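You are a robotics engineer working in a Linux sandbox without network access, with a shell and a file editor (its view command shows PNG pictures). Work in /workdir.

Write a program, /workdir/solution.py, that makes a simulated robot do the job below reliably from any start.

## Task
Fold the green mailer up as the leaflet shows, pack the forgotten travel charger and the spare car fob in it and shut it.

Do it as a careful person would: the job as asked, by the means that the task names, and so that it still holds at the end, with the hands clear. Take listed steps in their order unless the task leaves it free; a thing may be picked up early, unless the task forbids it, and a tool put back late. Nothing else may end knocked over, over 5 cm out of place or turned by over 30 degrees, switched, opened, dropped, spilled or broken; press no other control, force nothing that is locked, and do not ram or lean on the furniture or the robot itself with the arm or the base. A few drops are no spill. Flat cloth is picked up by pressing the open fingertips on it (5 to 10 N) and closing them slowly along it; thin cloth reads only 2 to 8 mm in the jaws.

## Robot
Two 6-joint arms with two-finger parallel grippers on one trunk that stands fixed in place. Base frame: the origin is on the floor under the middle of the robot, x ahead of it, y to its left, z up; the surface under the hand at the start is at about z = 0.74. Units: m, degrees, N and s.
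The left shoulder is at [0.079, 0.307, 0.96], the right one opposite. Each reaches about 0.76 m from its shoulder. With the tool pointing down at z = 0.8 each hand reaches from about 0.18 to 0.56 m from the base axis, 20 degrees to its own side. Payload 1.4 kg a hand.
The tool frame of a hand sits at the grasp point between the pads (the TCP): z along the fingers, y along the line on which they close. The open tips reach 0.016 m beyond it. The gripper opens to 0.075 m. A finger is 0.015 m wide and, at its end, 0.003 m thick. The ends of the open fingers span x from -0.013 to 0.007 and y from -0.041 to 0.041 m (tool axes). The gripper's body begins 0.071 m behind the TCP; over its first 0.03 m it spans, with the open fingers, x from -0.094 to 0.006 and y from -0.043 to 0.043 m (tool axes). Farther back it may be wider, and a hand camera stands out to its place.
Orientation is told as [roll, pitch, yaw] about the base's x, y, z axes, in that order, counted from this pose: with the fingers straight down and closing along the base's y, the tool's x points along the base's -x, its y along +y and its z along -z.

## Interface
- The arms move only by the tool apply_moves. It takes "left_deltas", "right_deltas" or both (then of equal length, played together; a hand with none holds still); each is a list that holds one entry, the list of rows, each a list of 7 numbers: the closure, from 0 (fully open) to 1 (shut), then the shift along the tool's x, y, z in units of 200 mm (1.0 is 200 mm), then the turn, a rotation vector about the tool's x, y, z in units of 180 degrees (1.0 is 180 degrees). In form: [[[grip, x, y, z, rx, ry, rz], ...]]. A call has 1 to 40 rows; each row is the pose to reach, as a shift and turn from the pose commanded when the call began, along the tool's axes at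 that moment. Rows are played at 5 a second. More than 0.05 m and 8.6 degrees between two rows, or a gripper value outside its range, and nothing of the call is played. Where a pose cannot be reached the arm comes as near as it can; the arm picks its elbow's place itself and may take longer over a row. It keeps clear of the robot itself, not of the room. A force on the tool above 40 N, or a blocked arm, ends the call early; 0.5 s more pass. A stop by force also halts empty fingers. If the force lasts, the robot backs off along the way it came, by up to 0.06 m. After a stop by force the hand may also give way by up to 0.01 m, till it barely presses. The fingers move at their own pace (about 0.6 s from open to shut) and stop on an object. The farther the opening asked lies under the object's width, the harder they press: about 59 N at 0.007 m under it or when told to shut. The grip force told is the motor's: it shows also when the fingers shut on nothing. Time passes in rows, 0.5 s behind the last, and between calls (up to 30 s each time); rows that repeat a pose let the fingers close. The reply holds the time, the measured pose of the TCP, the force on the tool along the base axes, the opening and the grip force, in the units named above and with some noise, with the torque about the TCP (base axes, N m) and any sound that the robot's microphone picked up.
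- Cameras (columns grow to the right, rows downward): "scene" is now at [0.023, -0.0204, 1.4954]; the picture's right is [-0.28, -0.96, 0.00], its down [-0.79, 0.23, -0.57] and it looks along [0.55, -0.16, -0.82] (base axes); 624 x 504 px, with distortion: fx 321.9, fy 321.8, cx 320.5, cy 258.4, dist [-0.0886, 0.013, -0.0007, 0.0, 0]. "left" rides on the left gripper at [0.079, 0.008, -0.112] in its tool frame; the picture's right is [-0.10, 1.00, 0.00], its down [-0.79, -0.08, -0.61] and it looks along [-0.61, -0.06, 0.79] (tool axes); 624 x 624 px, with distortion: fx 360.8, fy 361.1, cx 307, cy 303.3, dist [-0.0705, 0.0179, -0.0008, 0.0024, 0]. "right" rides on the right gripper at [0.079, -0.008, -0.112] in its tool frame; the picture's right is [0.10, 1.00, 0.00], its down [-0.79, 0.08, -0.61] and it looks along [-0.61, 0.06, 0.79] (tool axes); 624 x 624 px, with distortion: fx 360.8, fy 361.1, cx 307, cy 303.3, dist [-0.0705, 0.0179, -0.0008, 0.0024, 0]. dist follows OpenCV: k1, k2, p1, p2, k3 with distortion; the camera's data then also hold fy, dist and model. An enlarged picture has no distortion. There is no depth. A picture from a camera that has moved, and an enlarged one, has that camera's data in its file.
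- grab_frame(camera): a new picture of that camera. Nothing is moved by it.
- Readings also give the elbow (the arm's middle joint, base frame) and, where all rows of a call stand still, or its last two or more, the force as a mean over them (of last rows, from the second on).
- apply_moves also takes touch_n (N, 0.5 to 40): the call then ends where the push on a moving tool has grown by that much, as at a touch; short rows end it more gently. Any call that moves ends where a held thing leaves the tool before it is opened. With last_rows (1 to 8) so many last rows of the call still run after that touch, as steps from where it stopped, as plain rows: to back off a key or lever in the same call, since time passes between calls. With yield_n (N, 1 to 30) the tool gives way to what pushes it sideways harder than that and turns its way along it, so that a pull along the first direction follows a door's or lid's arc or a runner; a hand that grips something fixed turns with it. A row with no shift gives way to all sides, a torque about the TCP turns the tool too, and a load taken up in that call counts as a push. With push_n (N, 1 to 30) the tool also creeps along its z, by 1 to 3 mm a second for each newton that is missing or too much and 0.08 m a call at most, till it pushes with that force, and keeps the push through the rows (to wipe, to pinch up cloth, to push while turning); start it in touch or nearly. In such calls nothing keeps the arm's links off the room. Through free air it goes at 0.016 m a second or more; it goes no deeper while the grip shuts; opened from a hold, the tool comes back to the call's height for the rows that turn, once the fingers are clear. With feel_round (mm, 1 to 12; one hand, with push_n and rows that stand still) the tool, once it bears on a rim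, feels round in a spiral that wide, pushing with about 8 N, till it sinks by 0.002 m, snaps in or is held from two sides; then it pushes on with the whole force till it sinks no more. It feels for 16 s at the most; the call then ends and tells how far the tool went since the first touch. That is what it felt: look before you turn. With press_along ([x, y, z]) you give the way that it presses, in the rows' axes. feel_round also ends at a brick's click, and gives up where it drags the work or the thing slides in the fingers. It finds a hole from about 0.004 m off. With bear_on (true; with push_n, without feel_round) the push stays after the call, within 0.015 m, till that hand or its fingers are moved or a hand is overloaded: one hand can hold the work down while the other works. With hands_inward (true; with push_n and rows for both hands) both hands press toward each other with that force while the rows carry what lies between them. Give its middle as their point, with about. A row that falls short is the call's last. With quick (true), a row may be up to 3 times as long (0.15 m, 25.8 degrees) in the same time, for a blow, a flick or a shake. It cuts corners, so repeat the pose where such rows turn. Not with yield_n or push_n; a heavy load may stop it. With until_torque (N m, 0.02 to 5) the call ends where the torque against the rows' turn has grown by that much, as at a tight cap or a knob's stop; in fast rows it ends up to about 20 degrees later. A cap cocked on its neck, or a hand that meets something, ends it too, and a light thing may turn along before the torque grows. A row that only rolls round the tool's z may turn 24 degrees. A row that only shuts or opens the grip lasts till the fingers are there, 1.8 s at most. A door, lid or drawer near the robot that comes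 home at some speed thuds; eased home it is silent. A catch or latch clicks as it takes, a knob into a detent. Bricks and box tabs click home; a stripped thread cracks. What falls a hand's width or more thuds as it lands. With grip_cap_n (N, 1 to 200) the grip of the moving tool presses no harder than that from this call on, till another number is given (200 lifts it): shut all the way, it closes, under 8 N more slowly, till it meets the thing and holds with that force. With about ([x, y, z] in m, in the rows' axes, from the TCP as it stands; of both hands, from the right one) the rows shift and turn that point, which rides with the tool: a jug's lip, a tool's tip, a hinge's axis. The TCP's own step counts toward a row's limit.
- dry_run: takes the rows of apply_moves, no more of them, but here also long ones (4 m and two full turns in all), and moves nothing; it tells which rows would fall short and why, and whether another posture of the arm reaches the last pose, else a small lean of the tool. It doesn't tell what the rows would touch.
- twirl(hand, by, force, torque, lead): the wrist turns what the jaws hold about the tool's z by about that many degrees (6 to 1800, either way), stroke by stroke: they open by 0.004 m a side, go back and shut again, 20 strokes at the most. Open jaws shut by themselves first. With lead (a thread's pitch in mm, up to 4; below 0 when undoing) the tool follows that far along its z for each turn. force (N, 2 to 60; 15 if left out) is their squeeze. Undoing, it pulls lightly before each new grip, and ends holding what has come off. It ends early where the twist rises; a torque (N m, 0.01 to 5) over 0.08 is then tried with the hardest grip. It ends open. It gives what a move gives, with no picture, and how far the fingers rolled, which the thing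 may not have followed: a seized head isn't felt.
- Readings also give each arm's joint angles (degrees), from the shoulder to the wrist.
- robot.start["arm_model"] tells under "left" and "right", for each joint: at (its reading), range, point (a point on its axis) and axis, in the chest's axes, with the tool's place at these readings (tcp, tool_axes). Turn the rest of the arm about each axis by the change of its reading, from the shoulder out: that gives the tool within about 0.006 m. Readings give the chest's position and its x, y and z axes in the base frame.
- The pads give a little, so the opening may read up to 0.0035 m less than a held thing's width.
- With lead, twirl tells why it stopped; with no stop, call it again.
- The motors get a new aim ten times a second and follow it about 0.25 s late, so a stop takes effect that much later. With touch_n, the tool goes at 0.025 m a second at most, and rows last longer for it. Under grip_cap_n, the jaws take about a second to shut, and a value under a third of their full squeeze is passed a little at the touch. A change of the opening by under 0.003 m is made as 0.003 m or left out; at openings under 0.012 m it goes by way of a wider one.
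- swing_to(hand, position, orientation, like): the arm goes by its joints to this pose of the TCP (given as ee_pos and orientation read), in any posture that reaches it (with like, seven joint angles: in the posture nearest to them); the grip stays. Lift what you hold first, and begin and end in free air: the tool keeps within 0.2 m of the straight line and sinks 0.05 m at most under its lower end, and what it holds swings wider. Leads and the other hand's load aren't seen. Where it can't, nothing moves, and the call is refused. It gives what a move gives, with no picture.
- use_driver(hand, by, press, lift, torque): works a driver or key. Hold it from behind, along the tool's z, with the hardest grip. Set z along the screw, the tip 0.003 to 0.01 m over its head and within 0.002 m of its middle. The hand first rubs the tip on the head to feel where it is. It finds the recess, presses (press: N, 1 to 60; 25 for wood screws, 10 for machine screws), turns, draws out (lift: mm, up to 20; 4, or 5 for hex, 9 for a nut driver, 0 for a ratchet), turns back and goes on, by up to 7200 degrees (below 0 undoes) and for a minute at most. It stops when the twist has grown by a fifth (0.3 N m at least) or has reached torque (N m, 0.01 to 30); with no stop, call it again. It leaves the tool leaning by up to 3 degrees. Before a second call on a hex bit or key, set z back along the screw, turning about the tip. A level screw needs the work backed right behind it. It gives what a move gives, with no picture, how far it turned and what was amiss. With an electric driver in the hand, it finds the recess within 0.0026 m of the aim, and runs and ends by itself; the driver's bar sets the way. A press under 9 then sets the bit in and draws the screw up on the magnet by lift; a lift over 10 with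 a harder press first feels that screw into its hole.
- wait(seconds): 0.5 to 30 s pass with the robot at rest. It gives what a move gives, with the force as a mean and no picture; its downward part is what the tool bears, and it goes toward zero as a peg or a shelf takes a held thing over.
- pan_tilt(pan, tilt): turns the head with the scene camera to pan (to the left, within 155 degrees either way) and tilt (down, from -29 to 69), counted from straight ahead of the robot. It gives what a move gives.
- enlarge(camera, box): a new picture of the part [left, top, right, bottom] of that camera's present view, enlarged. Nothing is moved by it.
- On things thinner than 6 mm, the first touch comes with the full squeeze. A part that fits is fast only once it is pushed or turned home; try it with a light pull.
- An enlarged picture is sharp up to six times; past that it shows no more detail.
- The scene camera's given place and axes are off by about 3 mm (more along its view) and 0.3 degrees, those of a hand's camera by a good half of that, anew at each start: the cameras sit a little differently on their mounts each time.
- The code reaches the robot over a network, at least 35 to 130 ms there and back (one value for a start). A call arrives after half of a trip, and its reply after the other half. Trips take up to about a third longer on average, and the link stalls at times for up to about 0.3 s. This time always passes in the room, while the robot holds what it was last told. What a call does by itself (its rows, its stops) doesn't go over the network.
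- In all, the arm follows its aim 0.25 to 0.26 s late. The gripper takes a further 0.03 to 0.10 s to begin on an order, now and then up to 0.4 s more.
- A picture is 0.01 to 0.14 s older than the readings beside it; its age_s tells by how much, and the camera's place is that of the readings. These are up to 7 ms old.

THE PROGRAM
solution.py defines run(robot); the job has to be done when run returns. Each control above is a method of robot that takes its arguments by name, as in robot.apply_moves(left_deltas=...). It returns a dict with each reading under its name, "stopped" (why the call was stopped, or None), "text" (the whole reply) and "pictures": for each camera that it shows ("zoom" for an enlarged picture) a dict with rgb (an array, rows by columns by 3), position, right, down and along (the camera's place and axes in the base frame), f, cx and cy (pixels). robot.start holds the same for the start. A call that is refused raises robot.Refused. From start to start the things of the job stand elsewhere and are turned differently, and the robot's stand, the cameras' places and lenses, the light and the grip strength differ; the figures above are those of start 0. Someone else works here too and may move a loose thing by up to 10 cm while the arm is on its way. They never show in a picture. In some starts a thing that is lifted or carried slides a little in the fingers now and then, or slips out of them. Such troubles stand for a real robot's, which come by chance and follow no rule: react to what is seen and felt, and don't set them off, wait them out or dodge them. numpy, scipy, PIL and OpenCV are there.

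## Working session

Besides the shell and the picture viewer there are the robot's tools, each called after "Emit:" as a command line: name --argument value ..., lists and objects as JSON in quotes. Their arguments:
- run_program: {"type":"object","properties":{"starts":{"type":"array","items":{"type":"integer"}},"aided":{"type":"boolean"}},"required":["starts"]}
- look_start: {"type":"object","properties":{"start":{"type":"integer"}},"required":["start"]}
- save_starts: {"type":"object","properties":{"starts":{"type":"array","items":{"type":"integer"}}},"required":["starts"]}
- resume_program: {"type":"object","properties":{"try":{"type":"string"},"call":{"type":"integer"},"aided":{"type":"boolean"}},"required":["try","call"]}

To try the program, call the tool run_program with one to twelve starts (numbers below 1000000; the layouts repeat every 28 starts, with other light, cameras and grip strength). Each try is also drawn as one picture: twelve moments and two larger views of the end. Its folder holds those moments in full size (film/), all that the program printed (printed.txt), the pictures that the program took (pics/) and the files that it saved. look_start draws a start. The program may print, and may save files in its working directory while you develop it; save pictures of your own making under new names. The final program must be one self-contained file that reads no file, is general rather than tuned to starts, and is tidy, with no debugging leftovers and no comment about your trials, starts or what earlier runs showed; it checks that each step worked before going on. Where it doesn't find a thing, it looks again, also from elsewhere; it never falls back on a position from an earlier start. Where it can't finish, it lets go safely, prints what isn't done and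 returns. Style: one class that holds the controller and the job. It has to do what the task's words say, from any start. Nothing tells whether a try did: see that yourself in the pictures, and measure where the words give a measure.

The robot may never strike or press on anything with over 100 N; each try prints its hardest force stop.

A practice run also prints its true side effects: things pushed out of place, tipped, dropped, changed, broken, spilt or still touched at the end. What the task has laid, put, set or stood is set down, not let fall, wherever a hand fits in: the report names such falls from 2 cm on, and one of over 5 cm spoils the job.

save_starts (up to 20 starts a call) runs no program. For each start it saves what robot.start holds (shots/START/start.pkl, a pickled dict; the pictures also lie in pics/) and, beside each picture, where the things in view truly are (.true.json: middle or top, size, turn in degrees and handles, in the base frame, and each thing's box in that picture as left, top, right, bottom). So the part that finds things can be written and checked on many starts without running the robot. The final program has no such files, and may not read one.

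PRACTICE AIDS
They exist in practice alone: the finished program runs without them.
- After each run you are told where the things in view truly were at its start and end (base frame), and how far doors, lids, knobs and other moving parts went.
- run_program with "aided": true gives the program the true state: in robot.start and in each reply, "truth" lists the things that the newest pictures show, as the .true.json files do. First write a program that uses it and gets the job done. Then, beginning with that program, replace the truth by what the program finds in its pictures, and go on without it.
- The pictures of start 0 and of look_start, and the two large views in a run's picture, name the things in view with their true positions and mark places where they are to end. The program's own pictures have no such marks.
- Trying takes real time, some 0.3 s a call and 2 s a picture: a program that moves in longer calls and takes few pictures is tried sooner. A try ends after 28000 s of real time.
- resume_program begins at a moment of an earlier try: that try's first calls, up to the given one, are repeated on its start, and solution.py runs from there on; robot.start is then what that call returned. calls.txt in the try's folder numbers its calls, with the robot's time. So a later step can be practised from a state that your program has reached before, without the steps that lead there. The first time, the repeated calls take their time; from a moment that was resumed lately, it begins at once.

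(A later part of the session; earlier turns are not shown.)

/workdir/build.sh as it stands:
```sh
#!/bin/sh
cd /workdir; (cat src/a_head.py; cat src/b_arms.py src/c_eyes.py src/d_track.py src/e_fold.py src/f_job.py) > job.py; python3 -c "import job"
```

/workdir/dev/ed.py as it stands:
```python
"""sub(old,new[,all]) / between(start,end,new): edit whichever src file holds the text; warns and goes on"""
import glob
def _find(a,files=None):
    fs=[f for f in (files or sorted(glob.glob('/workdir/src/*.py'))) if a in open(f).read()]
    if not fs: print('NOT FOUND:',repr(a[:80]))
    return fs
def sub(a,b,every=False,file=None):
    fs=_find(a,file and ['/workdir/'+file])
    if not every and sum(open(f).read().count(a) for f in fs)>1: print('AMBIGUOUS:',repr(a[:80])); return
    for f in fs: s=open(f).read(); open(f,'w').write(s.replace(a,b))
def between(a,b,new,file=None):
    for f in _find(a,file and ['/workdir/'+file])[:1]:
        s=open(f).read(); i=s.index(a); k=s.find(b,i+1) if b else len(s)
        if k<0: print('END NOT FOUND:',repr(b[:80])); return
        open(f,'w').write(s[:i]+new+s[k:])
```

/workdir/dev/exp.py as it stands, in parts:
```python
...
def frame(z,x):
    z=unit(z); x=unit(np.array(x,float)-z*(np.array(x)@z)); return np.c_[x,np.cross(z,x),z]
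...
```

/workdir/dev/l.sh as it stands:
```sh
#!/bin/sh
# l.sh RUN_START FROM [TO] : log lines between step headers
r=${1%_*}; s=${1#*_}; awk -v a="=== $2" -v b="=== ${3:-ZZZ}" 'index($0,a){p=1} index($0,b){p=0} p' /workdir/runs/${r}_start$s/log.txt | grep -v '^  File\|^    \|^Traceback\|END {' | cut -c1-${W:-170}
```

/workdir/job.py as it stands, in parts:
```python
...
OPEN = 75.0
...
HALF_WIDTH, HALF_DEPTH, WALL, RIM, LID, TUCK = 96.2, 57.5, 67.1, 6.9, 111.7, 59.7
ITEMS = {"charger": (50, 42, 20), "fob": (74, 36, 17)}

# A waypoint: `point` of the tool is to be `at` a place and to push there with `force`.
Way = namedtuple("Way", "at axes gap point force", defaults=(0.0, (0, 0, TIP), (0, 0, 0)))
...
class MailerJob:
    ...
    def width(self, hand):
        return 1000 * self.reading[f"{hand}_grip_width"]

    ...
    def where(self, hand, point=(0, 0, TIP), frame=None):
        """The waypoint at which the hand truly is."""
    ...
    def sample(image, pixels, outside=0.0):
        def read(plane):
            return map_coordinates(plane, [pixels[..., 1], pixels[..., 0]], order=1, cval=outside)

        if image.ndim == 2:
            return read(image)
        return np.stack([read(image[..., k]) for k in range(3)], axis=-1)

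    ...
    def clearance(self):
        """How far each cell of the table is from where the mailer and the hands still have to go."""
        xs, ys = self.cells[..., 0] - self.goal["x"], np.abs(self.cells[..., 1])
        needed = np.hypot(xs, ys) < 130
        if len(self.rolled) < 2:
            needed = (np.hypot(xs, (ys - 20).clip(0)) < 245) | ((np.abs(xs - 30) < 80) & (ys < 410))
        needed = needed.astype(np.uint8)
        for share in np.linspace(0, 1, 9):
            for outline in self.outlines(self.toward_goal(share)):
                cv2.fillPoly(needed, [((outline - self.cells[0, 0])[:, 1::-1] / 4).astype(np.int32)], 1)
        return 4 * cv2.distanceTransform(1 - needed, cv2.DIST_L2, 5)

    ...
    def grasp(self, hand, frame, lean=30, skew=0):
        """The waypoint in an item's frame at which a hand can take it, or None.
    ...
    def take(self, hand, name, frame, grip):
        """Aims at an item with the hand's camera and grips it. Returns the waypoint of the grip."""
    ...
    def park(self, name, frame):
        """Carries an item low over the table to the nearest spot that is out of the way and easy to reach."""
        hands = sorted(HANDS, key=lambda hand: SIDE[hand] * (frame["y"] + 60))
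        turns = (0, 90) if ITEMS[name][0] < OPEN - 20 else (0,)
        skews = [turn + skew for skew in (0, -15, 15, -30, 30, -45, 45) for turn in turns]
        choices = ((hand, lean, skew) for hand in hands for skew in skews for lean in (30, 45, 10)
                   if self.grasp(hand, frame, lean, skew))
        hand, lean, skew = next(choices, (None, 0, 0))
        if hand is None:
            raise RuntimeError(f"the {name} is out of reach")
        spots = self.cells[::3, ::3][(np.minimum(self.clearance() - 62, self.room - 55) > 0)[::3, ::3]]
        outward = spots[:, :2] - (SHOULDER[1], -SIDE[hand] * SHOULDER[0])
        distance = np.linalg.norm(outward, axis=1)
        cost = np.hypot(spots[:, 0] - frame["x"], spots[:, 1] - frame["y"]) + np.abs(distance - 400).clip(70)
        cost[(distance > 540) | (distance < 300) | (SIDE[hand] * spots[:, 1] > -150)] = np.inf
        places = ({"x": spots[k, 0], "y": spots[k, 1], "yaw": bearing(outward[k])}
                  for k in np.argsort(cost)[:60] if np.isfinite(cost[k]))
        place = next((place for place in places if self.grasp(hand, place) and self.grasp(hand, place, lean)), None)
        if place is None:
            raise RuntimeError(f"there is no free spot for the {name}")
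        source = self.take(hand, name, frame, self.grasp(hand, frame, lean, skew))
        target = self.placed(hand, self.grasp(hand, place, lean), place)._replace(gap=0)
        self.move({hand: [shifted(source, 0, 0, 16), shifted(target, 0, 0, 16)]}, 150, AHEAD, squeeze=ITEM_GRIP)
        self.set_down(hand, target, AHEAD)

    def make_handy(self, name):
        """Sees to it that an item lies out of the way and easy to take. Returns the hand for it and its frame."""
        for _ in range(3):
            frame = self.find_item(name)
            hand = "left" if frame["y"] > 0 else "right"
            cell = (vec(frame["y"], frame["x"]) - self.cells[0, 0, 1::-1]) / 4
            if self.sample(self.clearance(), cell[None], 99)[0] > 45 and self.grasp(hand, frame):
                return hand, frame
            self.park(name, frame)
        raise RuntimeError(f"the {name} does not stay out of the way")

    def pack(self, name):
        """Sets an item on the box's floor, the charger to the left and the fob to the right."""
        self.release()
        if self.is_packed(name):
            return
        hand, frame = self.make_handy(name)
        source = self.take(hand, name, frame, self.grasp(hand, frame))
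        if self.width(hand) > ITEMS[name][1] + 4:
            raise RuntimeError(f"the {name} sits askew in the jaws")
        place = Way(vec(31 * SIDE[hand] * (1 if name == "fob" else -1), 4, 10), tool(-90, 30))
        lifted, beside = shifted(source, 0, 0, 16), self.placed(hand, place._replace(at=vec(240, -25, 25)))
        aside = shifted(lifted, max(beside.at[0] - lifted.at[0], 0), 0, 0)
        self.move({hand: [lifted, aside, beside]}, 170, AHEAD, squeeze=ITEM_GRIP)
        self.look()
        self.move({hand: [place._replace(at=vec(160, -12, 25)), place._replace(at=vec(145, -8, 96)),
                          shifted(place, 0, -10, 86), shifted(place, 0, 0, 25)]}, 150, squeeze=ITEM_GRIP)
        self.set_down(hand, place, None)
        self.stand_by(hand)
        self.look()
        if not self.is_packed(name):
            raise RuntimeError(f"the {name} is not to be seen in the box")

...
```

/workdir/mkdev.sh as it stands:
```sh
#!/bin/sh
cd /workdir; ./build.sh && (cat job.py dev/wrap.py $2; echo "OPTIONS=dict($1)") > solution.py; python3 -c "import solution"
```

```bash
cd /workdir; cp job.py solution.py; W=170 dev/l.sh 067_2017 "clear the ch" | head -70
```

```text
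[30 t27] === clear the charger out of the way (wall 73)
[32 t30]  l[490,290,200] e[0,-2,-1] F[-2,-2,-2] r[490,290,200] e[0,2,2] F[-3,1,-1] | 
[34 t30] item charger [625.5 217.1  73.7] err [-3.5  3.1 -0.3] 0.99
[40 t34]  l[221,611,108] e[-1,1,4] F[-1,1,0] | 
[41 t34] item charger [628.  219.6  74.3] err [-1.   5.6  0.3] 0.99
[43 t36]  l[222,618,44] e[-1,1,4] F[-1,0,0] | 
[44 t36] gone? False
[46 t37]  l[220,628,7] e[-1,-2,0] F[-2,0,0] | 
[48 t39]  l[220,628,7] e[0,-2,0] F[-1,0,0] w49.4 | 
[51 t41]  l[252,616,23] e[-1,-3,-6] F[3,-1,-2] w49.4 |  charger[615, 243, 83, 19]
[53 t42]  l[252,616,7] e[0,-6,0] F[-1,0,2] w49.4 |  charger[613, 243, 83, 10]
[55 t44]  l[252,611,112] e[-1,0,-5] F[-1,0,0] | 
[57 t47]  l[490,290,200] e[0,1,-1] F[2,1,1] r[490,290,200] e[0,2,1] F[0,1,0] | 
[59 t47] item charger [609.8 246.2  83.8] err [-3.2  3.2  0.8] 0.99
[65 t51]  l[248,595,108] e[0,0,4] F[-2,1,-1] | 
[66 t51] item charger [611.3 248.9  83.8] err [-1.7  5.9  0.8] 0.99
[68 t52]  l[250,601,44] e[-1,2,4] F[0,-1,0] | 
[69 t52] gone? False
[71 t54]  l[249,611,7] e[-1,0,2] F[-4,0,0] | 
[73 t56]  l[249,611,7] e[0,0,0] F[0,1,0] w49.7 |  charger[613, 241, 83, 10]
[76 t57]  l[276,580,23] e[-2,-3,-4] F[3,0,-2] w49.4 |  charger[579, 267, 86, 21]
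[78 t58]  l[276,580,7] e[-2,-4,0] F[0,0,2] w49.4 |  charger[578, 267, 86, 10]
[80 t61]  l[276,575,112] e[-1,-1,-5] F[0,0,-1] |  charger[581, 268, 86, 10]
[82 t63]  l[490,290,200] e[-2,-1,-1] F[-1,0,-1] r[490,290,200] e[0,2,1] F[0,0,-1] | 
[84 t63] item charger [578.3 270.6 -94.2] err [-2.7  2.6 -0.2] 0.98
[90 t66]  l[272,563,108] e[0,-2,-1] F[-1,0,0] | 
[91 t66] item charger [578.3 273.1 -94.8] err [-2.7  5.1 -0.8] 0.99
[93 t68]  l[274,568,44] e[-1,0,3] F[0,0,1] | 
[94 t68] gone? False
[96 t69]  l[273,578,7] e[-1,-3,2] F[-2,0,0] | 
[98 t72]  l[273,578,7] e[-2,0,2] F[-4,1,1] w49.4 |  charger[581, 265, 85, 10]
[101 t73]  l[276,580,23] e[-1,-6,-9] F[2,-1,-2] w49.4 |  charger[576, 267, 86, 14]
[103 t74]  l[276,580,7] e[0,-3,2] F[0,0,2] w49.4 |  charger[580, 269, 87, 10]
[105 t76]  l[276,575,112] e[0,-1,-6] F[-5,0,0] | 
[105 t76] WITHDRAW
RuntimeError: the charger does not stay out of the way
[122 t86] LOOK(0.3s) x463(-1.1) y-53(+3.2) yaw-115(-0.4) 
[124 t88]  l[490,290,200] e[0,0,0] F[-1,0,-1] r[490,290,200] e[-1,0,-1] F[0,-1,0] | 
[126 t88] item charger [576.5 271.5 -93.3] err [-3.5  2.5 -0.3] 0.99
[132 t91]  l[272,562,108] e[1,-1,3] F[-3,1,0] | 
[133 t91] item charger [576.8 274.2 -94. ] err [-3.2  5.2 -1. ] 0.99
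[135 t93]  l[275,567,44] e[0,1,4] F[1,1,0] | 
[136 t93] gone? False
[138 t95]  l[274,577,7] e[0,-1,2] F[0,0,0] | 
[140 t97]  l[274,577,7] e[0,0,2] F[0,0,0] w49.7 |  charger[580, 267, 86, 10]
[143 t98]  l[276,580,23] e[0,-5,-6] F[0,-1,0] w49.7 |  charger[578, 268, 86, 18]
[145 t100]  l[276,580,7] e[0,-3,1] F[-2,0,3] w49.7 |  charger[580, 268, 86, 10]
[147 t102]  l[276,575,112] e[-2,-2,-5] F[-3,1,-1] | 
[149 t104]  l[490,290,200] e[-2,0,-1] F[-1,-1,-1] r[490,290,200] e[-1,0,-1] F[1,0,0] | 
[151 t104] item charger [576.5 271.2 -93.3] err [-3.5  3.2  0.7] 0.98
[157 t107]  l[272,562,108] e[1,-2,1] F[-1,2,0] | 
[158 t107] item charger [576.7 274.2 -93.3] err [-3.3  6.2  0.7] 0.99
[160 t109]  l[275,567,44] e[-1,0,2] F[1,0,0] | 
[161 t109] gone? False
[163 t110]  l[274,577,7] e[-1,-1,1] F[-2,1,0] | 
[165 t113]  l[274,577,7] e[0,-1,0] F[-1,0,0] w49.7 | 
[168 t114]  l[276,580,23] e[-1,-4,-6] F[-1,1,-1] w49.7 |  charger[580, 268, 86, 20]
[170 t115]  l[276,580,7] e[0,-5,0] F[0,1,2] w49.7 |  charger[580, 268, 86, 10]
[172 t117]  l[276,575,112] e[-1,-1,-6] F[-2,0,-2] | 
[174 t120]  l[490,290,200] e[0,1,-3] F[1,0,0] r[490,290,200] e[0,0,-1] F[0,0,0] | 
[176 t120] item charger [577.  271.2 -94. ] err [-3.   3.2  0. ] 0.99
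[182 t123]  l[272,562,108] e[-1,0,2] F[-1,0,1] | 
[183 t123] item charger [577.  274.2 -94. ] err [-3.   6.2  0. ] 0.99
[185 t124]  l[275,567,44] e[-1,1,4] F[-1,1,1] | 
[186 t124] gone? False
[188 t126]  l[274,577,7] e[0,-1,0] F[-1,1,1] | 
[190 t128]  l[274,577,7] e[-1,0,0] F[0,0,0] w49.4 |  charger[580, 266, 85, 10]
[193 t129]  l[276,580,23] e[-1,-3,-6] F[-2,-1,0] w49.4 |  charger[580, 267, 86, 20]
[195 t131]  l[276,580,7] e[-1,-5,0] F[0,0,2] w49.4 |  charger[578, 267, 86, 10]
[197 t133]  l[276,575,112] e[-1,-1,-6] F[-3,0,0] | 
```

```bash
cd /workdir; PYTHONPATH=dev python3 - <<'X'
from ed import *
sub('''ITEMS = {"charger": (50, 42, 20), "fob": (74, 36, 17)}
''','''ITEMS = {"charger": (50, 42, 20), "fob": (74, 36, 17)}
SQUARE_GRIPS = {"charger": (0, 90), "fob": (0,)}  # the hand's turns at which an item fits between the jaws
''')
sub('''        turns = (0, 90) if ITEMS[name][0] < OPEN - 20 else (0,)
        skews = [turn + skew for skew in (0, -15, 15, -30, 30, -45, 45) for turn in turns]
''','''        skews = [turn + skew for skew in (0, -15, 15, -30, 30, -45, 45) for turn in SQUARE_GRIPS[name]]
''')
sub('''easy to take. Returns the hand for it and its frame."""''','''easy to take.
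        Returns the hand for it, its frame and the grip."""''')
sub('''            if self.sample(self.clearance(), cell[None], 99)[0] > 45 and self.grasp(hand, frame):
                return hand, frame
''','''            if self.sample(self.clearance(), cell[None], 99)[0] > 45:
                for grip in filter(None, (self.grasp(hand, frame, skew=turn) for turn in SQUARE_GRIPS[name])):
                    return hand, frame, grip
''')
sub('''        hand, frame = self.make_handy(name)
        source = self.take(hand, name, frame, self.grasp(hand, frame))
        if self.width(hand) > ITEMS[name][1] + 4:
''','''        hand, frame, grip = self.make_handy(name)
        source = self.take(hand, name, frame, grip)
        if self.width(hand) > 54:
''')
X
./build.sh; sed -n '/def make_handy/,/def is_packed/p' job.py; python3 dev/fake.py 4 1 2>&1 | grep -E "^[0-9]+ t|Not|Error|Trace"; ./mkdev.sh ""
```

```text
    def make_handy(self, name):
        """Sees to it that an item lies out of the way and easy to take.
        Returns the hand for it, its frame and the grip."""
        for _ in range(3):
            frame = self.find_item(name)
            hand = "left" if frame["y"] > 0 else "right"
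            cell = (vec(frame["y"], frame["x"]) - self.cells[0, 0, 1::-1]) / 4
            if self.sample(self.clearance(), cell[None], 99)[0] > 45:
                for grip in filter(None, (self.grasp(hand, frame, skew=turn) for turn in SQUARE_GRIPS[name])):
                    return hand, frame, grip
            self.park(name, frame)
        raise RuntimeError(f"the {name} does not stay out of the way")

    def pack(self, name):
        """Sets an item on the box's floor, the charger to the left and the fob to the right."""
        self.release()
        if self.is_packed(name):
            return
        hand, frame, grip = self.make_handy(name)
        source = self.take(hand, name, frame, grip)
        if self.width(hand) > 54:
            raise RuntimeError(f"the {name} sits askew in the jaws")
        place = Way(vec(31 * SIDE[hand] * (1 if name == "fob" else -1), 4, 10), tool(-90, 30))
        lifted, beside = shifted(source, 0, 0, 16), self.placed(hand, place._replace(at=vec(240, -25, 25)))
        aside = shifted(lifted, max(beside.at[0] - lifted.at[0], 0), 0, 0)
        self.move({hand: [lifted, aside, beside]}, 170, AHEAD, squeeze=ITEM_GRIP)
        self.look()
        self.move({hand: [place._replace(at=vec(160, -12, 25)), place._replace(at=vec(145, -8, 96)),
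                          shifted(place, 0, -10, 86), shifted(place, 0, 0, 25)]}, 150, squeeze=ITEM_GRIP)
        self.set_down(hand, place, None)
        self.stand_by(hand)
        self.look()
        if not self.is_packed(name):
            raise RuntimeError(f"the {name} is not to be seen in the box")

    def is_packed(self, name):
78 turn the flat mailer sideways
186 turn the mailer to the front
4 t543 edge 240.0 710.0 (8, 'raise the back wall', 6) ['take cl cam0 lean30 at(517,191,-83)', 'parked [568. 276.]', 'take fr cam0 lean30 at(415,-405,-149)', 'parked [ 412. -480.]', 'take cl cam180 lean30 at(568,276,-184)', 'take fr cam0 lean30 at(412,-480,-207)']
```

```bash
cd /workdir; PYTHONPATH=dev python3 - <<'X'
from ed import *
sub('''            if self.sample(self.clearance(), cell[None], 99)[0] > 45:
                for grip in filter(None, (self.grasp(hand, frame, skew=turn) for turn in SQUARE_GRIPS[name])):
                    return hand, frame, grip
''','''            grip = next(filter(None, (self.grasp(hand, frame, skew=turn) for turn in SQUARE_GRIPS[name])), None)
            if grip and self.sample(self.clearance(), cell[None], 99)[0] > 45:
                return hand, frame, grip
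''')
sub('''        if self.width(hand) > 54:
''','''        if min(abs(self.width(hand) + 1 - side) for side in ITEMS[name][:2]) > 5:
''')
X
./build.sh; awk 'length>120' job.py; tail -12 dev/fake.py; python3 dev/fake.py 1 2>&1 | tail -2; ./mkdev.sh ""
```

```text
        if w not in s.HP: X,L=hand_pts(w); k=(L!='wrist')|(X[:,2]>-170); s.HP[w]=(X[k],L[k])
        X,L=s.HP[w]
        if not s.audit: return p+X[::3]@R.T,L[::3]
        j5=p+R@vec(-44,0,-166); o=unit(P[4]-j5); T=lambda a,b,r:1000*tube(a/1000,b/1000,r/1000)
        parts=[('fore',T(P[2],P[3],36)),('j4',T(P[3]-45*W[3],P[3]+45*W[3],34)),('j45',T(P[3],j5,33)),('motor',T(j5,j5+85*o,33))]
        return np.vstack([p+X@R.T]+[x for _,x in parts]),np.concatenate([L]+[[n]*len(x) for n,x in parts])
if __name__=='__main__':
    for k in (range(28) if sys.argv[1]=='all' else map(int,sys.argv[1].split(','))):
        j=Fake(k,len(sys.argv)>2)
        try: j.run()
        except SystemError as e: print('FAILED',k,e)
        print(k,'t%.0f'%j.t,'edge',j.front_edge,j.back_limit,j.low,j.log,flush=True)
The mailer is folded, packed and shut.
1 t507 edge 332.0 802.0 (8, 'raise the back wall', 6) ['take cl cam90 lean30 at(629,214,74)', 'take fr cam180 lean30 at(567,-364,-41)']
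```

Emit:
run_program --starts '[2017,2045,2033]' --aided true

```text
start 2017: the program ran to its end; ended at 610 s after 535 calls; force stops 0; side effects: none; picture: runs/068_start2017/film.png
truly, at the start (base frame, m): green mailer middle [0.464, -0.056, 0.741], turned -115.0 degrees; forgotten travel charger middle [0.629, 0.214, 0.75], turned 74.0 degrees; green mailer inside top [0.468, -0.058, 0.743], turned -115.0 degrees; spare car fob middle [0.567, -0.364, 0.748], turned -41.0 degrees; green mailer right front ear middle [0.332, -0.125, 0.741], turned to -0.0 degrees (shut 90.0, open 0.0); green mailer right outer wall middle [0.408, -0.174, 0.741], turned to -0.0 degrees (shut 90.0, open 0.0); green mailer right wall top middle [0.393, -0.207, 0.741], turned to 0.0 degrees (shut 90.0, open 0.0); green mailer right inner wall middle [0.377, -0.24, 0.741], turned to 0.0 degrees (shut 90.0, open 0.0); green mailer right back ear middle [0.494, -0.202, 0.741], turned to 0.0 degrees (shut 90.0, open 0.0); green mailer front wall middle [0.382, -0.017, 0.741], turned to 0.0 degrees (shut 90.0, open 0.0); green mailer back wall middle [0.547, -0.096, 0.741], turned to -0.0 degrees (shut 90.0, open 0.0); green mailer right lid wing middle [0.58, -0.233, 0.741], turned to 0.0 degrees (shut 90.0, open 0.0); green mailer left front ear middle [0.434, 0.089, 0.741], turned to -0.0 degrees (shut 90.0, open 0.0); green mailer lid middle [0.627, -0.134, 0.741], turned to -0.0 degrees (shut 90.0, open 0.0); green mailer left outer wall middle [0.52, 0.061, 0.741], turned to -0.0 degrees (shut 90.0, open 0.0); green mailer left back ear middle [0.596, 0.012, 0.741], turned to 0.0 degrees (shut 90.0, open 0.0)
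truly, at the end (base frame, m): green mailer middle [0.387, -0.003, 0.741], turned -96.0 degrees; forgotten travel charger middle [0.39, 0.026, 0.753], turned 85.0 degrees; green mailer right wall top middle [0.377, -0.095, 0.809], turned to 90.1 degrees (shut 90.0, open 0.0); green mailer left wall top middle [0.397, 0.09, 0.809], turned to 89.6 degrees (shut 90.0, open 0.0); green mailer left front ear middle [0.365, 0.093, 0.774], turned to 89.5 degrees (shut 90.0, open 0.0); green mailer right outer wall middle [0.376, -0.099, 0.775], turned to 89.6 degrees (shut 90.0, open 0.0); green mailer right front ear middle [0.345, -0.092, 0.774], turned to 89.5 degrees (shut 90.0, open 0.0); green mailer left outer wall middle [0.397, 0.093, 0.775], turned to 89.6 degrees (shut 90.0, open 0.0); green mailer right inner wall middle [0.377, -0.091, 0.776], turned to 89.3 degrees (shut 90.0, open 0.0)
truly, parts that move: green mailer right front ear turns from 90 (shut) to 0 (open) degrees: -0 at the start, -7.1 to 150.5 on the way, 89.5 at the end; green mailer right outer wall turns from 90 (shut) to 0 (open) degrees: -0 at the start, -0.8 to 90.4 on the way, 89.6 at the end; green mailer right wall top turns from 90 (shut) to 0 (open) degrees: 0 at the start, 0 to 98.5 on the way, 90.1 at the end; green mailer right inner wall turns from 90 (shut) to 0 (open) degrees: 0 at the start, 0 to 109.7 on the way, 89.3 at the end; green mailer right back ear turns from 90 (shut) to 0 (open) degrees: 0 at the start, -7.8 to 160.6 on the way, 89.5 at the end; green mailer front wall turns from 90 (shut) to 0 (open) degrees: 0 at the start, 0 to 138.4 on the way, 89.3 at the end; green mailer back wall turns from 90 (shut) to 0 (open) degrees: -0 at the start, -0 to 138.8 on the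 way, 91.1 at the end; green mailer right lid wing turns from 90 (shut) to 0 (open) degrees: 0 at the start, 0 to 164.5 on the way, 94.4 at the end
The mailer is folded, packed and shut.

start 2045: the program ran to its end; ended at 685 s after 586 calls; force stops 0; side effects: none; picture: runs/068_start2045/film.png
truly, at the start (base frame, m): green mailer middle [0.464, -0.056, 0.741], turned -115.0 degrees; forgotten travel charger middle [0.629, 0.214, 0.75], turned 74.0 degrees; green mailer inside top [0.468, -0.058, 0.743], turned -115.0 degrees; spare car fob middle [0.567, -0.364, 0.748], turned -41.0 degrees; green mailer right inner wall middle [0.377, -0.24, 0.741], turned to 0.0 degrees (shut 90.0, open 0.0); green mailer right wall top middle [0.393, -0.207, 0.741], turned to 0.0 degrees (shut 90.0, open 0.0); green mailer left front ear middle [0.434, 0.089, 0.741], turned to -0.0 degrees (shut 90.0, open 0.0)
truly, at the end (base frame, m): green mailer middle [0.4, 0.004, 0.741], turned -95.0 degrees; forgotten travel charger middle [0.406, 0.034, 0.753], turned 85.0 degrees; green mailer right wall top middle [0.392, -0.089, 0.809], turned to 89.8 degrees (shut 90.0, open 0.0); green mailer left wall top middle [0.408, 0.097, 0.809], turned to 88.7 degrees (shut 90.0, open 0.0); green mailer left front ear middle [0.376, 0.1, 0.774], turned to 89.5 degrees (shut 90.0, open 0.0); green mailer right outer wall middle [0.391, -0.092, 0.775], turned to 89.6 degrees (shut 90.0, open 0.0); green mailer right front ear middle [0.359, -0.086, 0.774], turned to 89.5 degrees (shut 90.0, open 0.0); green mailer left outer wall middle [0.409, 0.1, 0.775], turned to 89.6 degrees (shut 90.0, open 0.0)
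truly, parts that move: green mailer right inner wall turns from 90 (shut) to 0 (open) degrees: 0 at the start, 0 to 110 on the way, 89.6 at the end; green mailer right wall top turns from 90 (shut) to 0 (open) degrees: 0 at the start, 0 to 98.3 on the way, 89.8 at the end; green mailer left front ear turns from 90 (shut) to 0 (open) degrees: -0 at the start, -7.9 to 146.2 on the way, 89.5 at the end; green mailer right outer wall turns from 90 (shut) to 0 (open) degrees: -0 at the start, -0.8 to 90.4 on the way, 89.6 at the end; green mailer right back ear turns from 90 (shut) to 0 (open) degrees: 0 at the start, -5.8 to 161.6 on the way, 89.5 at the end; green mailer right front ear turns from 90 (shut) to 0 (open) degrees: -0 at the start, -7.9 to 147.9 on the way, 89.5 at the end; green mailer right lid wing turns from 90 (shut) to 0 (open) degrees: 0 at the start, 0 to 161.7 on the way, 94.2 at the end; green mailer front wall turns from 90 (shut) to 0 (open) degrees: 0 at the start, 0 to 138.8 on the way, 89.2 at the end
The mailer is folded, packed and shut.

start 2033: the program ran to its end; ended at 710 s after 603 calls; force stops 0; side effects: none; picture: runs/068_start2033/film.png
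truly, at the start (base frame, m): green mailer middle [0.456, -0.157, 0.741], turned -103.0 degrees; forgotten travel charger middle [0.638, 0.025, 0.75], turned 28.0 degrees; green mailer inside top [0.46, -0.158, 0.743], turned -103.0 degrees; spare car fob middle [0.55, -0.478, 0.748], turned 73.0 degrees; green mailer right inner wall middle [0.409, -0.354, 0.741], turned to 0.0 degrees (shut 90.0, open 0.0); green mailer right wall top middle [0.418, -0.319, 0.741], turned to 0.0 degrees (shut 90.0, open 0.0); green mailer right front ear middle [0.341, -0.251, 0.741], turned to -0.0 degrees (shut 90.0, open 0.0); green mailer right outer wall middle [0.426, -0.283, 0.741], turned to -0.0 degrees (shut 90.0, open 0.0); green mailer left inner wall middle [0.503, 0.041, 0.741], turned to 0.0 degrees (shut 90.0, open 0.0)
truly, at the end (base frame, m): green mailer middle [0.397, -0.006, 0.741], turned -92.0 degrees; forgotten travel charger middle [0.401, 0.026, 0.753], turned 88.0 degrees; green mailer right wall top middle [0.392, -0.099, 0.809], turned to 90.3 degrees (shut 90.0, open 0.0); green mailer right front ear middle [0.36, -0.098, 0.774], turned to 89.5 degrees (shut 90.0, open 0.0); green mailer right outer wall middle [0.392, -0.103, 0.775], turned to 89.6 degrees (shut 90.0, open 0.0); green mailer left wall top middle [0.401, 0.087, 0.809], turned to 89.7 degrees (shut 90.0, open 0.0); green mailer right inner wall middle [0.393, -0.095, 0.776], turned to 89.1 degrees (shut 90.0, open 0.0); green mailer left front ear middle [0.368, 0.088, 0.774], turned to 89.5 degrees (shut 90.0, open 0.0); green mailer right lid wing middle [0.394, -0.09, 0.781], turned to 93.4 degrees (shut 90.0, open 0.0)
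truly, parts that move: green mailer right inner wall turns from 90 (shut) to 0 (open) degrees: 0 at the start, 0 to 108.6 on the way, 89.1 at the end; green mailer right wall top turns from 90 (shut) to 0 (open) degrees: 0 at the start, -0.1 to 98.1 on the way, 90.3 at the end; green mailer right front ear turns from 90 (shut) to 0 (open) degrees: -0 at the start, -7.1 to 147.8 on the way, 89.5 at the end; green mailer right outer wall turns from 90 (shut) to 0 (open) degrees: -0 at the start, -0.7 to 90.4 on the way, 89.6 at the end; green mailer left inner wall turns from 90 (shut) to 0 (open) degrees: 0 at the start, 0 to 112.9 on the way, 89.7 at the end; green mailer right back ear turns from 90 (shut) to 0 (open) degrees: 0 at the start, -7 to 161.9 on the way, 89.5 at the end; green mailer front wall turns from 90 (shut) to 0 (open) degrees: 0 at the start, 0 to 138.4 on the way, 89.3 at the end; green mailer right lid wing turns from 90 (shut) to 0 (open) degrees: 0 at the start, -0.5 to 160.1 on the way, 93.4 at the end
The mailer is folded, packed and shut.
```

```bash
cd /workdir; cp job.py solution.py; W=150 dev/l.sh 068_2017 "pack the ch" "bend the left" | head -50
```

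```text
[327 t371] === pack the charger (wall 941)
[329 t374]  l[120,61,228] e[1,-1,-3] F[-4,0,-2] |  T9
[331 t376]  l[270,375,175] e[-2,1,-1] F[3,0,1] | 
[332 t376] LOOK(0.2s) x387(-0.7) y1(+2.8) yaw-92(+0.2) F89(-0) B90(-1) T8(-0)
[333 t376] packed? charger False [629. 214.  74.  10.]
[335 t379]  l[490,290,200] e[-2,-1,0] F[-3,-2,-2] r[490,290,200] e[-1,1,1] F[-2,1,0] | 
[337 t379] item charger [625.6 217.1  74.3] err [-3.4  3.1  0.3] 0.99
[340 t383]  l[221,611,108] e[0,0,1] F[0,0,0] | 
[341 t383] item charger [626.9 220.6  73.7] err [-2.1  6.6 -0.3] 0.99
[343 t384]  l[223,617,44] e[-1,1,3] F[0,0,0] | 
[344 t384] gone? False
[346 t386]  l[221,627,7] e[1,0,1] F[-5,2,0] | 
[348 t388]  l[221,627,7] e[0,-1,-1] F[1,0,0] w49.7 | 
[350 t391]  l[241,370,25] e[0,-2,-1] F[1,-1,0] w49.7 |  charger[374, 238, 88, 29]
[351 t391] LOOK(0.2s) x387(-0.8) y1(+2.8) yaw-92(+0.1) F89(-0) B89(-1) T9(+0)
[353 t394]  l[31,4,35] e[0,-1,1] F[0,0,1] w49.7 |  charger[391, 25, 88, 39]
[355 t395]  l[31,4,10] e[1,-3,0] F[-1,1,2] w49.7 |  charger[390, 27, 88, 13]
[357 t398]  l[31,-1,115] e[0,-1,-2] F[0,1,0] | 
[359 t401]  l[270,375,175] e[-1,-1,-1] F[-1,-1,0] | 
[360 t401] LOOK(0.2s) x387(-0.6) y1(+2.8) yaw-92(+0.2) F89(-0) B89(-1) T9(+0)
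[361 t401] packed? charger True [390.  27.  88.  13.]
[362 t401] LOOK(0.2s) x387(-0.7) y1(+2.8) yaw-92(+0.1) F89(-0) B89(-1) T9(+0)
[362 t401] === pack the fob (wall 1005)
[363 t401] packed? fob False [ 567. -364.  -41.    8.]
[365 t404]  l[490,290,200] e[-1,2,0] F[1,1,0] r[490,290,200] e[-1,1,1] F[0,0,0] | 
[367 t404] item fob [ 279.7  146.2 -188. ] err [-287.3  510.2   33. ] 0.00
[368 t404] item fob [ 561.3 -355.5  -41.7] err [-5.7  8.5 -0.7] 0.99
[371 t407]  r[346,550,108] e[-1,-2,1] F[-2,1,0] | 
[372 t407] item fob [ 562.8 -357.8  -41. ] err [-4.2  6.2  0. ] 0.96
[374 t409]  r[351,555,44] e[0,2,3] F[0,-1,1] | 
[375 t409] gone? False
[377 t410]  r[358,563,7] e[0,-1,1] F[-4,1,1] | 
[379 t413]  r[358,563,7] e[-1,0,-1] F[0,1,1] w35.4 | 
[381 t416]  r[238,355,25] e[2,-1,-3] F[2,0,-1] w35.4 |  fob[362, -244, -3, 27]
[382 t416] LOOK(0.1s) x387(-0.8) y1(+2.7) yaw-92(+0.2) F89(-0) B89(-1) T9(+0)
[384 t419]  r[31,4,35] e[0,-1,0] F[0,0,0] w35.4 |  fob[397, -33, -2, 37]
[386 t421]  r[31,4,10] e[2,-5,-1] F[-1,-1,4] w35.4 |  fob[393, -36, -2, 12]
[388 t423]  r[31,-1,115] e[0,0,-2] F[-1,-1,-1] | 
[390 t426]  r[270,375,175] e[-1,-1,0] F[-3,0,-1] | 
[391 t426] LOOK(0.2s) x387(-0.8) y1(+2.8) yaw-92(+0.2) F89(-0) B89(-1) T9(+0)
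[392 t426] packed? fob True [393. -37.  -2.  11.]
[393 t426] LOOK(0.2s) x387(-0.8) y1(+2.7) yaw-92(+0.2) F89(-0) B89(-1) T9(+0)
```

```bash
cd /workdir; PYTHONPATH=dev python3 - <<'X'
from ed import *
sub('''            needed = (np.hypot(xs, (ys - 20).clip(0)) < 245) | ((np.abs(xs - 30) < 80) & (ys < 410))
''','''            needed = (np.hypot(xs, (ys - 20).clip(0)) < 245) | (ys < np.where(np.abs(xs - 30) < 80, 410, 145))
''')
X
./build.sh; awk 'length>120' job.py; timeout 560 python3 dev/fake.py 1,17,5,24 2>&1 | grep -E "^[0-9]+ t[0-9]|Not|Error|Trace|FAILED"; cp job.py solution.py; rm -rf tmp/src_069; cp -r src tmp/src_069
```

```text
1 t507 edge 332.0 802.0 (8, 'raise the back wall', 6) ['take cl cam90 lean30 at(629,214,74)', 'take fr cam180 lean30 at(567,-364,-41)']
17 t542 edge 332.0 802.0 (8, 'clear the fob out of the way', 2) ['take cl cam90 lean45 at(638,25,28)', 'parked [616. 252.]', 'take fr cam165 lean30 at(550,-478,73)', 'parked [ 532. -468.]', 'take cl cam180 lean30 at(616,252,-186)', 'take fr cam0 lean30 at(532,-468,-200)']
5 t531 edge 196.0 666.0 (8, 'raise the back wall', 6) ['take cl cam180 lean30 at(490,214,-128)', 'parked [568. 276.]', 'take fr cam0 lean30 at(420,-434,-151)', 'parked [ 424. -480.]', 'take cl cam180 lean30 at(568,276,-184)', 'take fr cam0 lean30 at(424,-480,-207)']
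24 t539 edge 336.0 806.0 (8, 'raise the back wall', 6) ['take cl cam0 lean30 at(503,228,48)', 'parked [592. 276.]', 'take fr cam-165 lean45 at(680,-392,-72)', 'parked [ 592. -420.]', 'take cl cam180 lean30 at(592,276,-183)', 'take fr cam0 lean30 at(592,-420,-192)']
```

Emit:
run_program --starts '[3025,3029,3033,3039,3041,3042,3043,3044,3045,3046,3048,3049]'

```text
start 3025: the program ran to its end; ended at 645 s after 565 calls; force stops 0; side effects: none; picture: runs/069_start3025/film.png
truly, at the start (base frame, m): green mailer middle [0.464, -0.056, 0.741], turned -115.0 degrees; forgotten travel charger middle [0.629, 0.214, 0.75], turned 74.0 degrees; green mailer inside top [0.468, -0.058, 0.743], turned -115.0 degrees; spare car fob middle [0.567, -0.364, 0.748], turned -41.0 degrees; green mailer right wall top middle [0.393, -0.207, 0.741], turned to 0.0 degrees (shut 90.0, open 0.0); green mailer right front ear middle [0.332, -0.125, 0.741], turned to -0.0 degrees (shut 90.0, open 0.0); green mailer right outer wall middle [0.408, -0.174, 0.741], turned to -0.0 degrees (shut 90.0, open 0.0); green mailer right inner wall middle [0.377, -0.24, 0.741], turned to 0.0 degrees (shut 90.0, open 0.0); green mailer right back ear middle [0.494, -0.202, 0.741], turned to 0.0 degrees (shut 90.0, open 0.0); green mailer front wall middle [0.382, -0.017, 0.741], turned to 0.0 degrees (shut 90.0, open 0.0); green mailer back wall middle [0.547, -0.096, 0.741], turned to -0.0 degrees (shut 90.0, open 0.0); green mailer right lid wing middle [0.58, -0.233, 0.741], turned to 0.0 degrees (shut 90.0, open 0.0); green mailer left front ear middle [0.434, 0.089, 0.741], turned to -0.0 degrees (shut 90.0, open 0.0); green mailer lid middle [0.627, -0.134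, 0.741], turned to -0.0 degrees (shut 90.0, open 0.0); green mailer left outer wall middle [0.52, 0.061, 0.741], turned to -0.0 degrees (shut 90.0, open 0.0); green mailer left back ear middle [0.596, 0.012, 0.741], turned to 0.0 degrees (shut 90.0, open 0.0)
truly, at the end (base frame, m): green mailer middle [0.403, 0.003, 0.741], turned -98.0 degrees; forgotten travel charger middle [0.407, 0.033, 0.753], turned 82.0 degrees; green mailer left wall top middle [0.417, 0.095, 0.809], turned to 89.3 degrees (shut 90.0, open 0.0); green mailer left front ear middle [0.385, 0.099, 0.774], turned to 89.5 degrees (shut 90.0, open 0.0); green mailer right wall top middle [0.39, -0.09, 0.809], turned to 90.0 degrees (shut 90.0, open 0.0); green mailer left outer wall middle [0.417, 0.098, 0.775], turned to 89.6 degrees (shut 90.0, open 0.0); green mailer right outer wall middle [0.39, -0.093, 0.775], turned to 89.6 degrees (shut 90.0, open 0.0)
truly, parts that move: green mailer right wall top turns from 90 (shut) to 0 (open) degrees: 0 at the start, 0 to 98.4 on the way, 90 at the end; green mailer right front ear turns from 90 (shut) to 0 (open) degrees: -0 at the start, -9.4 to 148.3 on the way, 89.5 at the end; green mailer right outer wall turns from 90 (shut) to 0 (open) degrees: -0 at the start, -0.7 to 90.4 on the way, 89.6 at the end; green mailer right inner wall turns from 90 (shut) to 0 (open) degrees: 0 at the start, 0 to 111 on the way, 89.4 at the end; green mailer right back ear turns from 90 (shut) to 0 (open) degrees: 0 at the start, -5.8 to 160 on the way, 89.5 at the end; green mailer front wall turns from 90 (shut) to 0 (open) degrees: 0 at the start, 0 to 139.5 on the way, 89.2 at the end; green mailer back wall turns from 90 (shut) to 0 (open) degrees: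 -0 at the start, -0 to 137.8 on the way, 91.1 at the end; green mailer right lid wing turns from 90 (shut) to 0 (open) degrees: 0 at the start, 0 to 163.4 on the way, 95 at the end
The mailer is folded, packed and shut.

start 3029: the program ran to its end; ended at 667 s after 597 calls; force stops 0; side effects: none; picture: runs/069_start3029/film.png
truly, at the start (base frame, m): green mailer middle [0.43, -0.08, 0.741], turned -148.0 degrees; forgotten travel charger middle [0.49, 0.214, 0.75], turned -128.0 degrees; green mailer inside top [0.432, -0.084, 0.743], turned -148.0 degrees; spare car fob middle [0.42, -0.434, 0.748], turned -151.0 degrees; green mailer right lid wing middle [0.432, -0.292, 0.741], turned to 0.0 degrees (shut 90.0, open 0.0); green mailer right back ear middle [0.377, -0.219, 0.741], turned to 0.0 degrees (shut 90.0, open 0.0); green mailer right wall top middle [0.289, -0.169, 0.741], turned to 0.0 degrees (shut 90.0, open 0.0); green mailer right outer wall middle [0.32, -0.149, 0.741], turned to -0.0 degrees (shut 90.0, open 0.0); green mailer right inner wall middle [0.258, -0.188, 0.741], turned to 0.0 degrees (shut 90.0, open 0.0); green mailer lid middle [0.526, -0.234, 0.741], turned to -0.0 degrees (shut 90.0, open 0.0); green mailer back wall middle [0.478, -0.158, 0.741], turned to -0.0 degrees (shut 90.0, open 0.0); green mailer right front ear middle [0.282, -0.067, 0.741], turned to -0.0 degrees (shut 90.0, open 0.0); green mailer front wall middle [0.382, -0.003, 0.741], turned to 0.0 degrees (shut 90.0, open 0.0); green mailer tuck flap middle [0.571, -0.306, 0.741], turned to -0.0 degrees (shut 90.0, open 0.0); green mailer left front ear middle [0.484, 0.058, 0.741], turned to -0.0 degrees (shut 90.0, open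 0.0); green mailer left lid wing middle [0.619, -0.176, 0.741], turned to 0.0 degrees (shut 90.0, open 0.0)
truly, at the end (base frame, m): green mailer middle [0.405, -0.01, 0.741], turned -92.0 degrees; forgotten travel charger middle [0.409, 0.022, 0.753], turned 177.0 degrees; green mailer right wall top middle [0.401, -0.103, 0.809], turned to 90.2 degrees (shut 90.0, open 0.0); green mailer right front ear middle [0.369, -0.102, 0.774], turned to 89.5 degrees (shut 90.0, open 0.0); green mailer right outer wall middle [0.401, -0.107, 0.775], turned to 89.6 degrees (shut 90.0, open 0.0); green mailer right inner wall middle [0.401, -0.1, 0.776], turned to 89.2 degrees (shut 90.0, open 0.0); green mailer right lid wing middle [0.403, -0.094, 0.781], turned to 93.5 degrees (shut 90.0, open 0.0); green mailer left wall top middle [0.408, 0.083, 0.809], turned to 88.8 degrees (shut 90.0, open 0.0)
truly, parts that move: green mailer right lid wing turns from 90 (shut) to 0 (open) degrees: 0 at the start, 0 to 161.6 on the way, 93.5 at the end; green mailer right back ear turns from 90 (shut) to 0 (open) degrees: 0 at the start, -6.3 to 161.6 on the way, 89.5 at the end; green mailer right wall top turns from 90 (shut) to 0 (open) degrees: 0 at the start, 0 to 98.2 on the way, 90.2 at the end; green mailer right outer wall turns from 90 (shut) to 0 (open) degrees: -0 at the start, -0 to 90.4 on the way, 89.6 at the end; green mailer right inner wall turns from 90 (shut) to 0 (open) degrees: 0 at the start, 0 to 109.6 on the way, 89.2 at the end; green mailer lid turns from 90 (shut) to 0 (open) degrees: -0 at the start, -1.9 to 91.3 on the way, 91.3 at the end; green mailer back wall turns from 90 (shut) to 0 (open) degrees: -0 at the start, -0 to 138.1 on the way,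 91.1 at the end; green mailer right front ear turns from 90 (shut) to 0 (open) degrees: -0 at the start, -7.6 to 147.1 on the way, 89.5 at the end
The mailer is folded, packed and shut.

start 3033: the program ran to its end; ended at 644 s after 606 calls; force stops 0; side effects: none; picture: runs/069_start3033/film.png
truly, at the start (base frame, m): green mailer middle [0.447, 0.078, 0.741], turned -161.0 degrees; forgotten travel charger middle [0.361, 0.289, 0.75], turned -93.0 degrees; green mailer inside top [0.448, 0.074, 0.743], turned -161.0 degrees; spare car fob middle [0.422, -0.286, 0.748], turned -141.0 degrees; green mailer right inner wall middle [0.255, 0.012, 0.741], turned to -0.0 degrees (shut 90.0, open 0.0); green mailer right back ear middle [0.364, -0.045, 0.741], turned to 0.0 degrees (shut 90.0, open 0.0); green mailer right wall top middle [0.289, 0.024, 0.741], turned to -0.0 degrees (shut 90.0, open 0.0); green mailer right outer wall middle [0.324, 0.036, 0.741], turned to -0.0 degrees (shut 90.0, open 0.0); green mailer right lid wing middle [0.402, -0.129, 0.741], turned to 0.0 degrees (shut 90.0, open 0.0); green mailer right front ear middle [0.306, 0.124, 0.741], turned to -0.0 degrees (shut 90.0, open 0.0); green mailer back wall middle [0.477, -0.008, 0.741], turned to -0.0 degrees (shut 90.0, open 0.0); green mailer lid middle [0.506, -0.093, 0.741], turned to -0.0 degrees (shut 90.0, open 0.0); green mailer tuck flap middle [0.534, -0.174, 0.741], turned to -0.0 degrees (shut 90.0, open 0.0); green mailer front wall middle [0.418, 0.164, 0.741], turned to 0.0 degrees (shut 90.0, open 0.0); green mailer left back ear middle [0.588, 0.032, 0.741], turned to 0.0 degrees (shut 90.0, open 0.0); green mailer left lid wing middle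 [0.61, -0.057, 0.741], turned to 0.0 degrees (shut 90.0, open 0.0)
truly, at the end (base frame, m): green mailer middle [0.393, 0.007, 0.741], turned -97.0 degrees; forgotten travel charger middle [0.393, 0.04, 0.753], turned -8.0 degrees; green mailer left wall top middle [0.405, 0.099, 0.809], turned to 90.1 degrees (shut 90.0, open 0.0); green mailer left front ear middle [0.373, 0.103, 0.774], turned to 89.5 degrees (shut 90.0, open 0.0); green mailer left outer wall middle [0.405, 0.103, 0.775], turned to 89.6 degrees (shut 90.0, open 0.0); green mailer right wall top middle [0.381, -0.086, 0.809], turned to 90.2 degrees (shut 90.0, open 0.0); green mailer left inner wall middle [0.404, 0.095, 0.776], turned to 89.3 degrees (shut 90.0, open 0.0); green mailer left lid wing middle [0.405, 0.09, 0.781], turned to 93.3 degrees (shut 90.0, open 0.0); green mailer right outer wall middle [0.38, -0.089, 0.775], turned to 89.6 degrees (shut 90.0, open 0.0); green mailer right front ear middle [0.349, -0.081, 0.774], turned to 89.5 degrees (shut 90.0, open 0.0)
truly, parts that move: green mailer right inner wall turns from 90 (shut) to 0 (open) degrees: -0 at the start, -0 to 109.8 on the way, 89.2 at the end; green mailer right back ear turns from 90 (shut) to 0 (open) degrees: 0 at the start, -8.9 to 164.3 on the way, 89.5 at the end; green mailer right wall top turns from 90 (shut) to 0 (open) degrees: -0 at the start, -0.1 to 98.4 on the way, 90.2 at the end; green mailer right outer wall turns from 90 (shut) to 0 (open) degrees: -0 at the start, -0.1 to 90.4 on the way, 89.6 at the end; green mailer right lid wing turns from 90 (shut) to 0 (open) degrees: 0 at the start, 0 to 164.8 on the way, 94.9 at the end; green mailer right front ear turns from 90 (shut) to 0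 (open) degrees: -0 at the start, -8.4 to 148.6 on the way, 89.5 at the end; green mailer back wall turns from 90 (shut) to 0 (open) degrees: -0 at the start, -0.1 to 139.3 on the way, 91.1 at the end; green mailer lid turns from 90 (shut) to 0 (open) degrees: -0 at the start, -2 to 91.3 on the way, 91.3 at the end
pack the charger: the charger is no longer where it was seen
The mailer is folded, packed and shut.

start 3039: the program ran to its end; ended at 642 s after 586 calls; force stops 0; side effects: none; picture: runs/069_start3039/film.png
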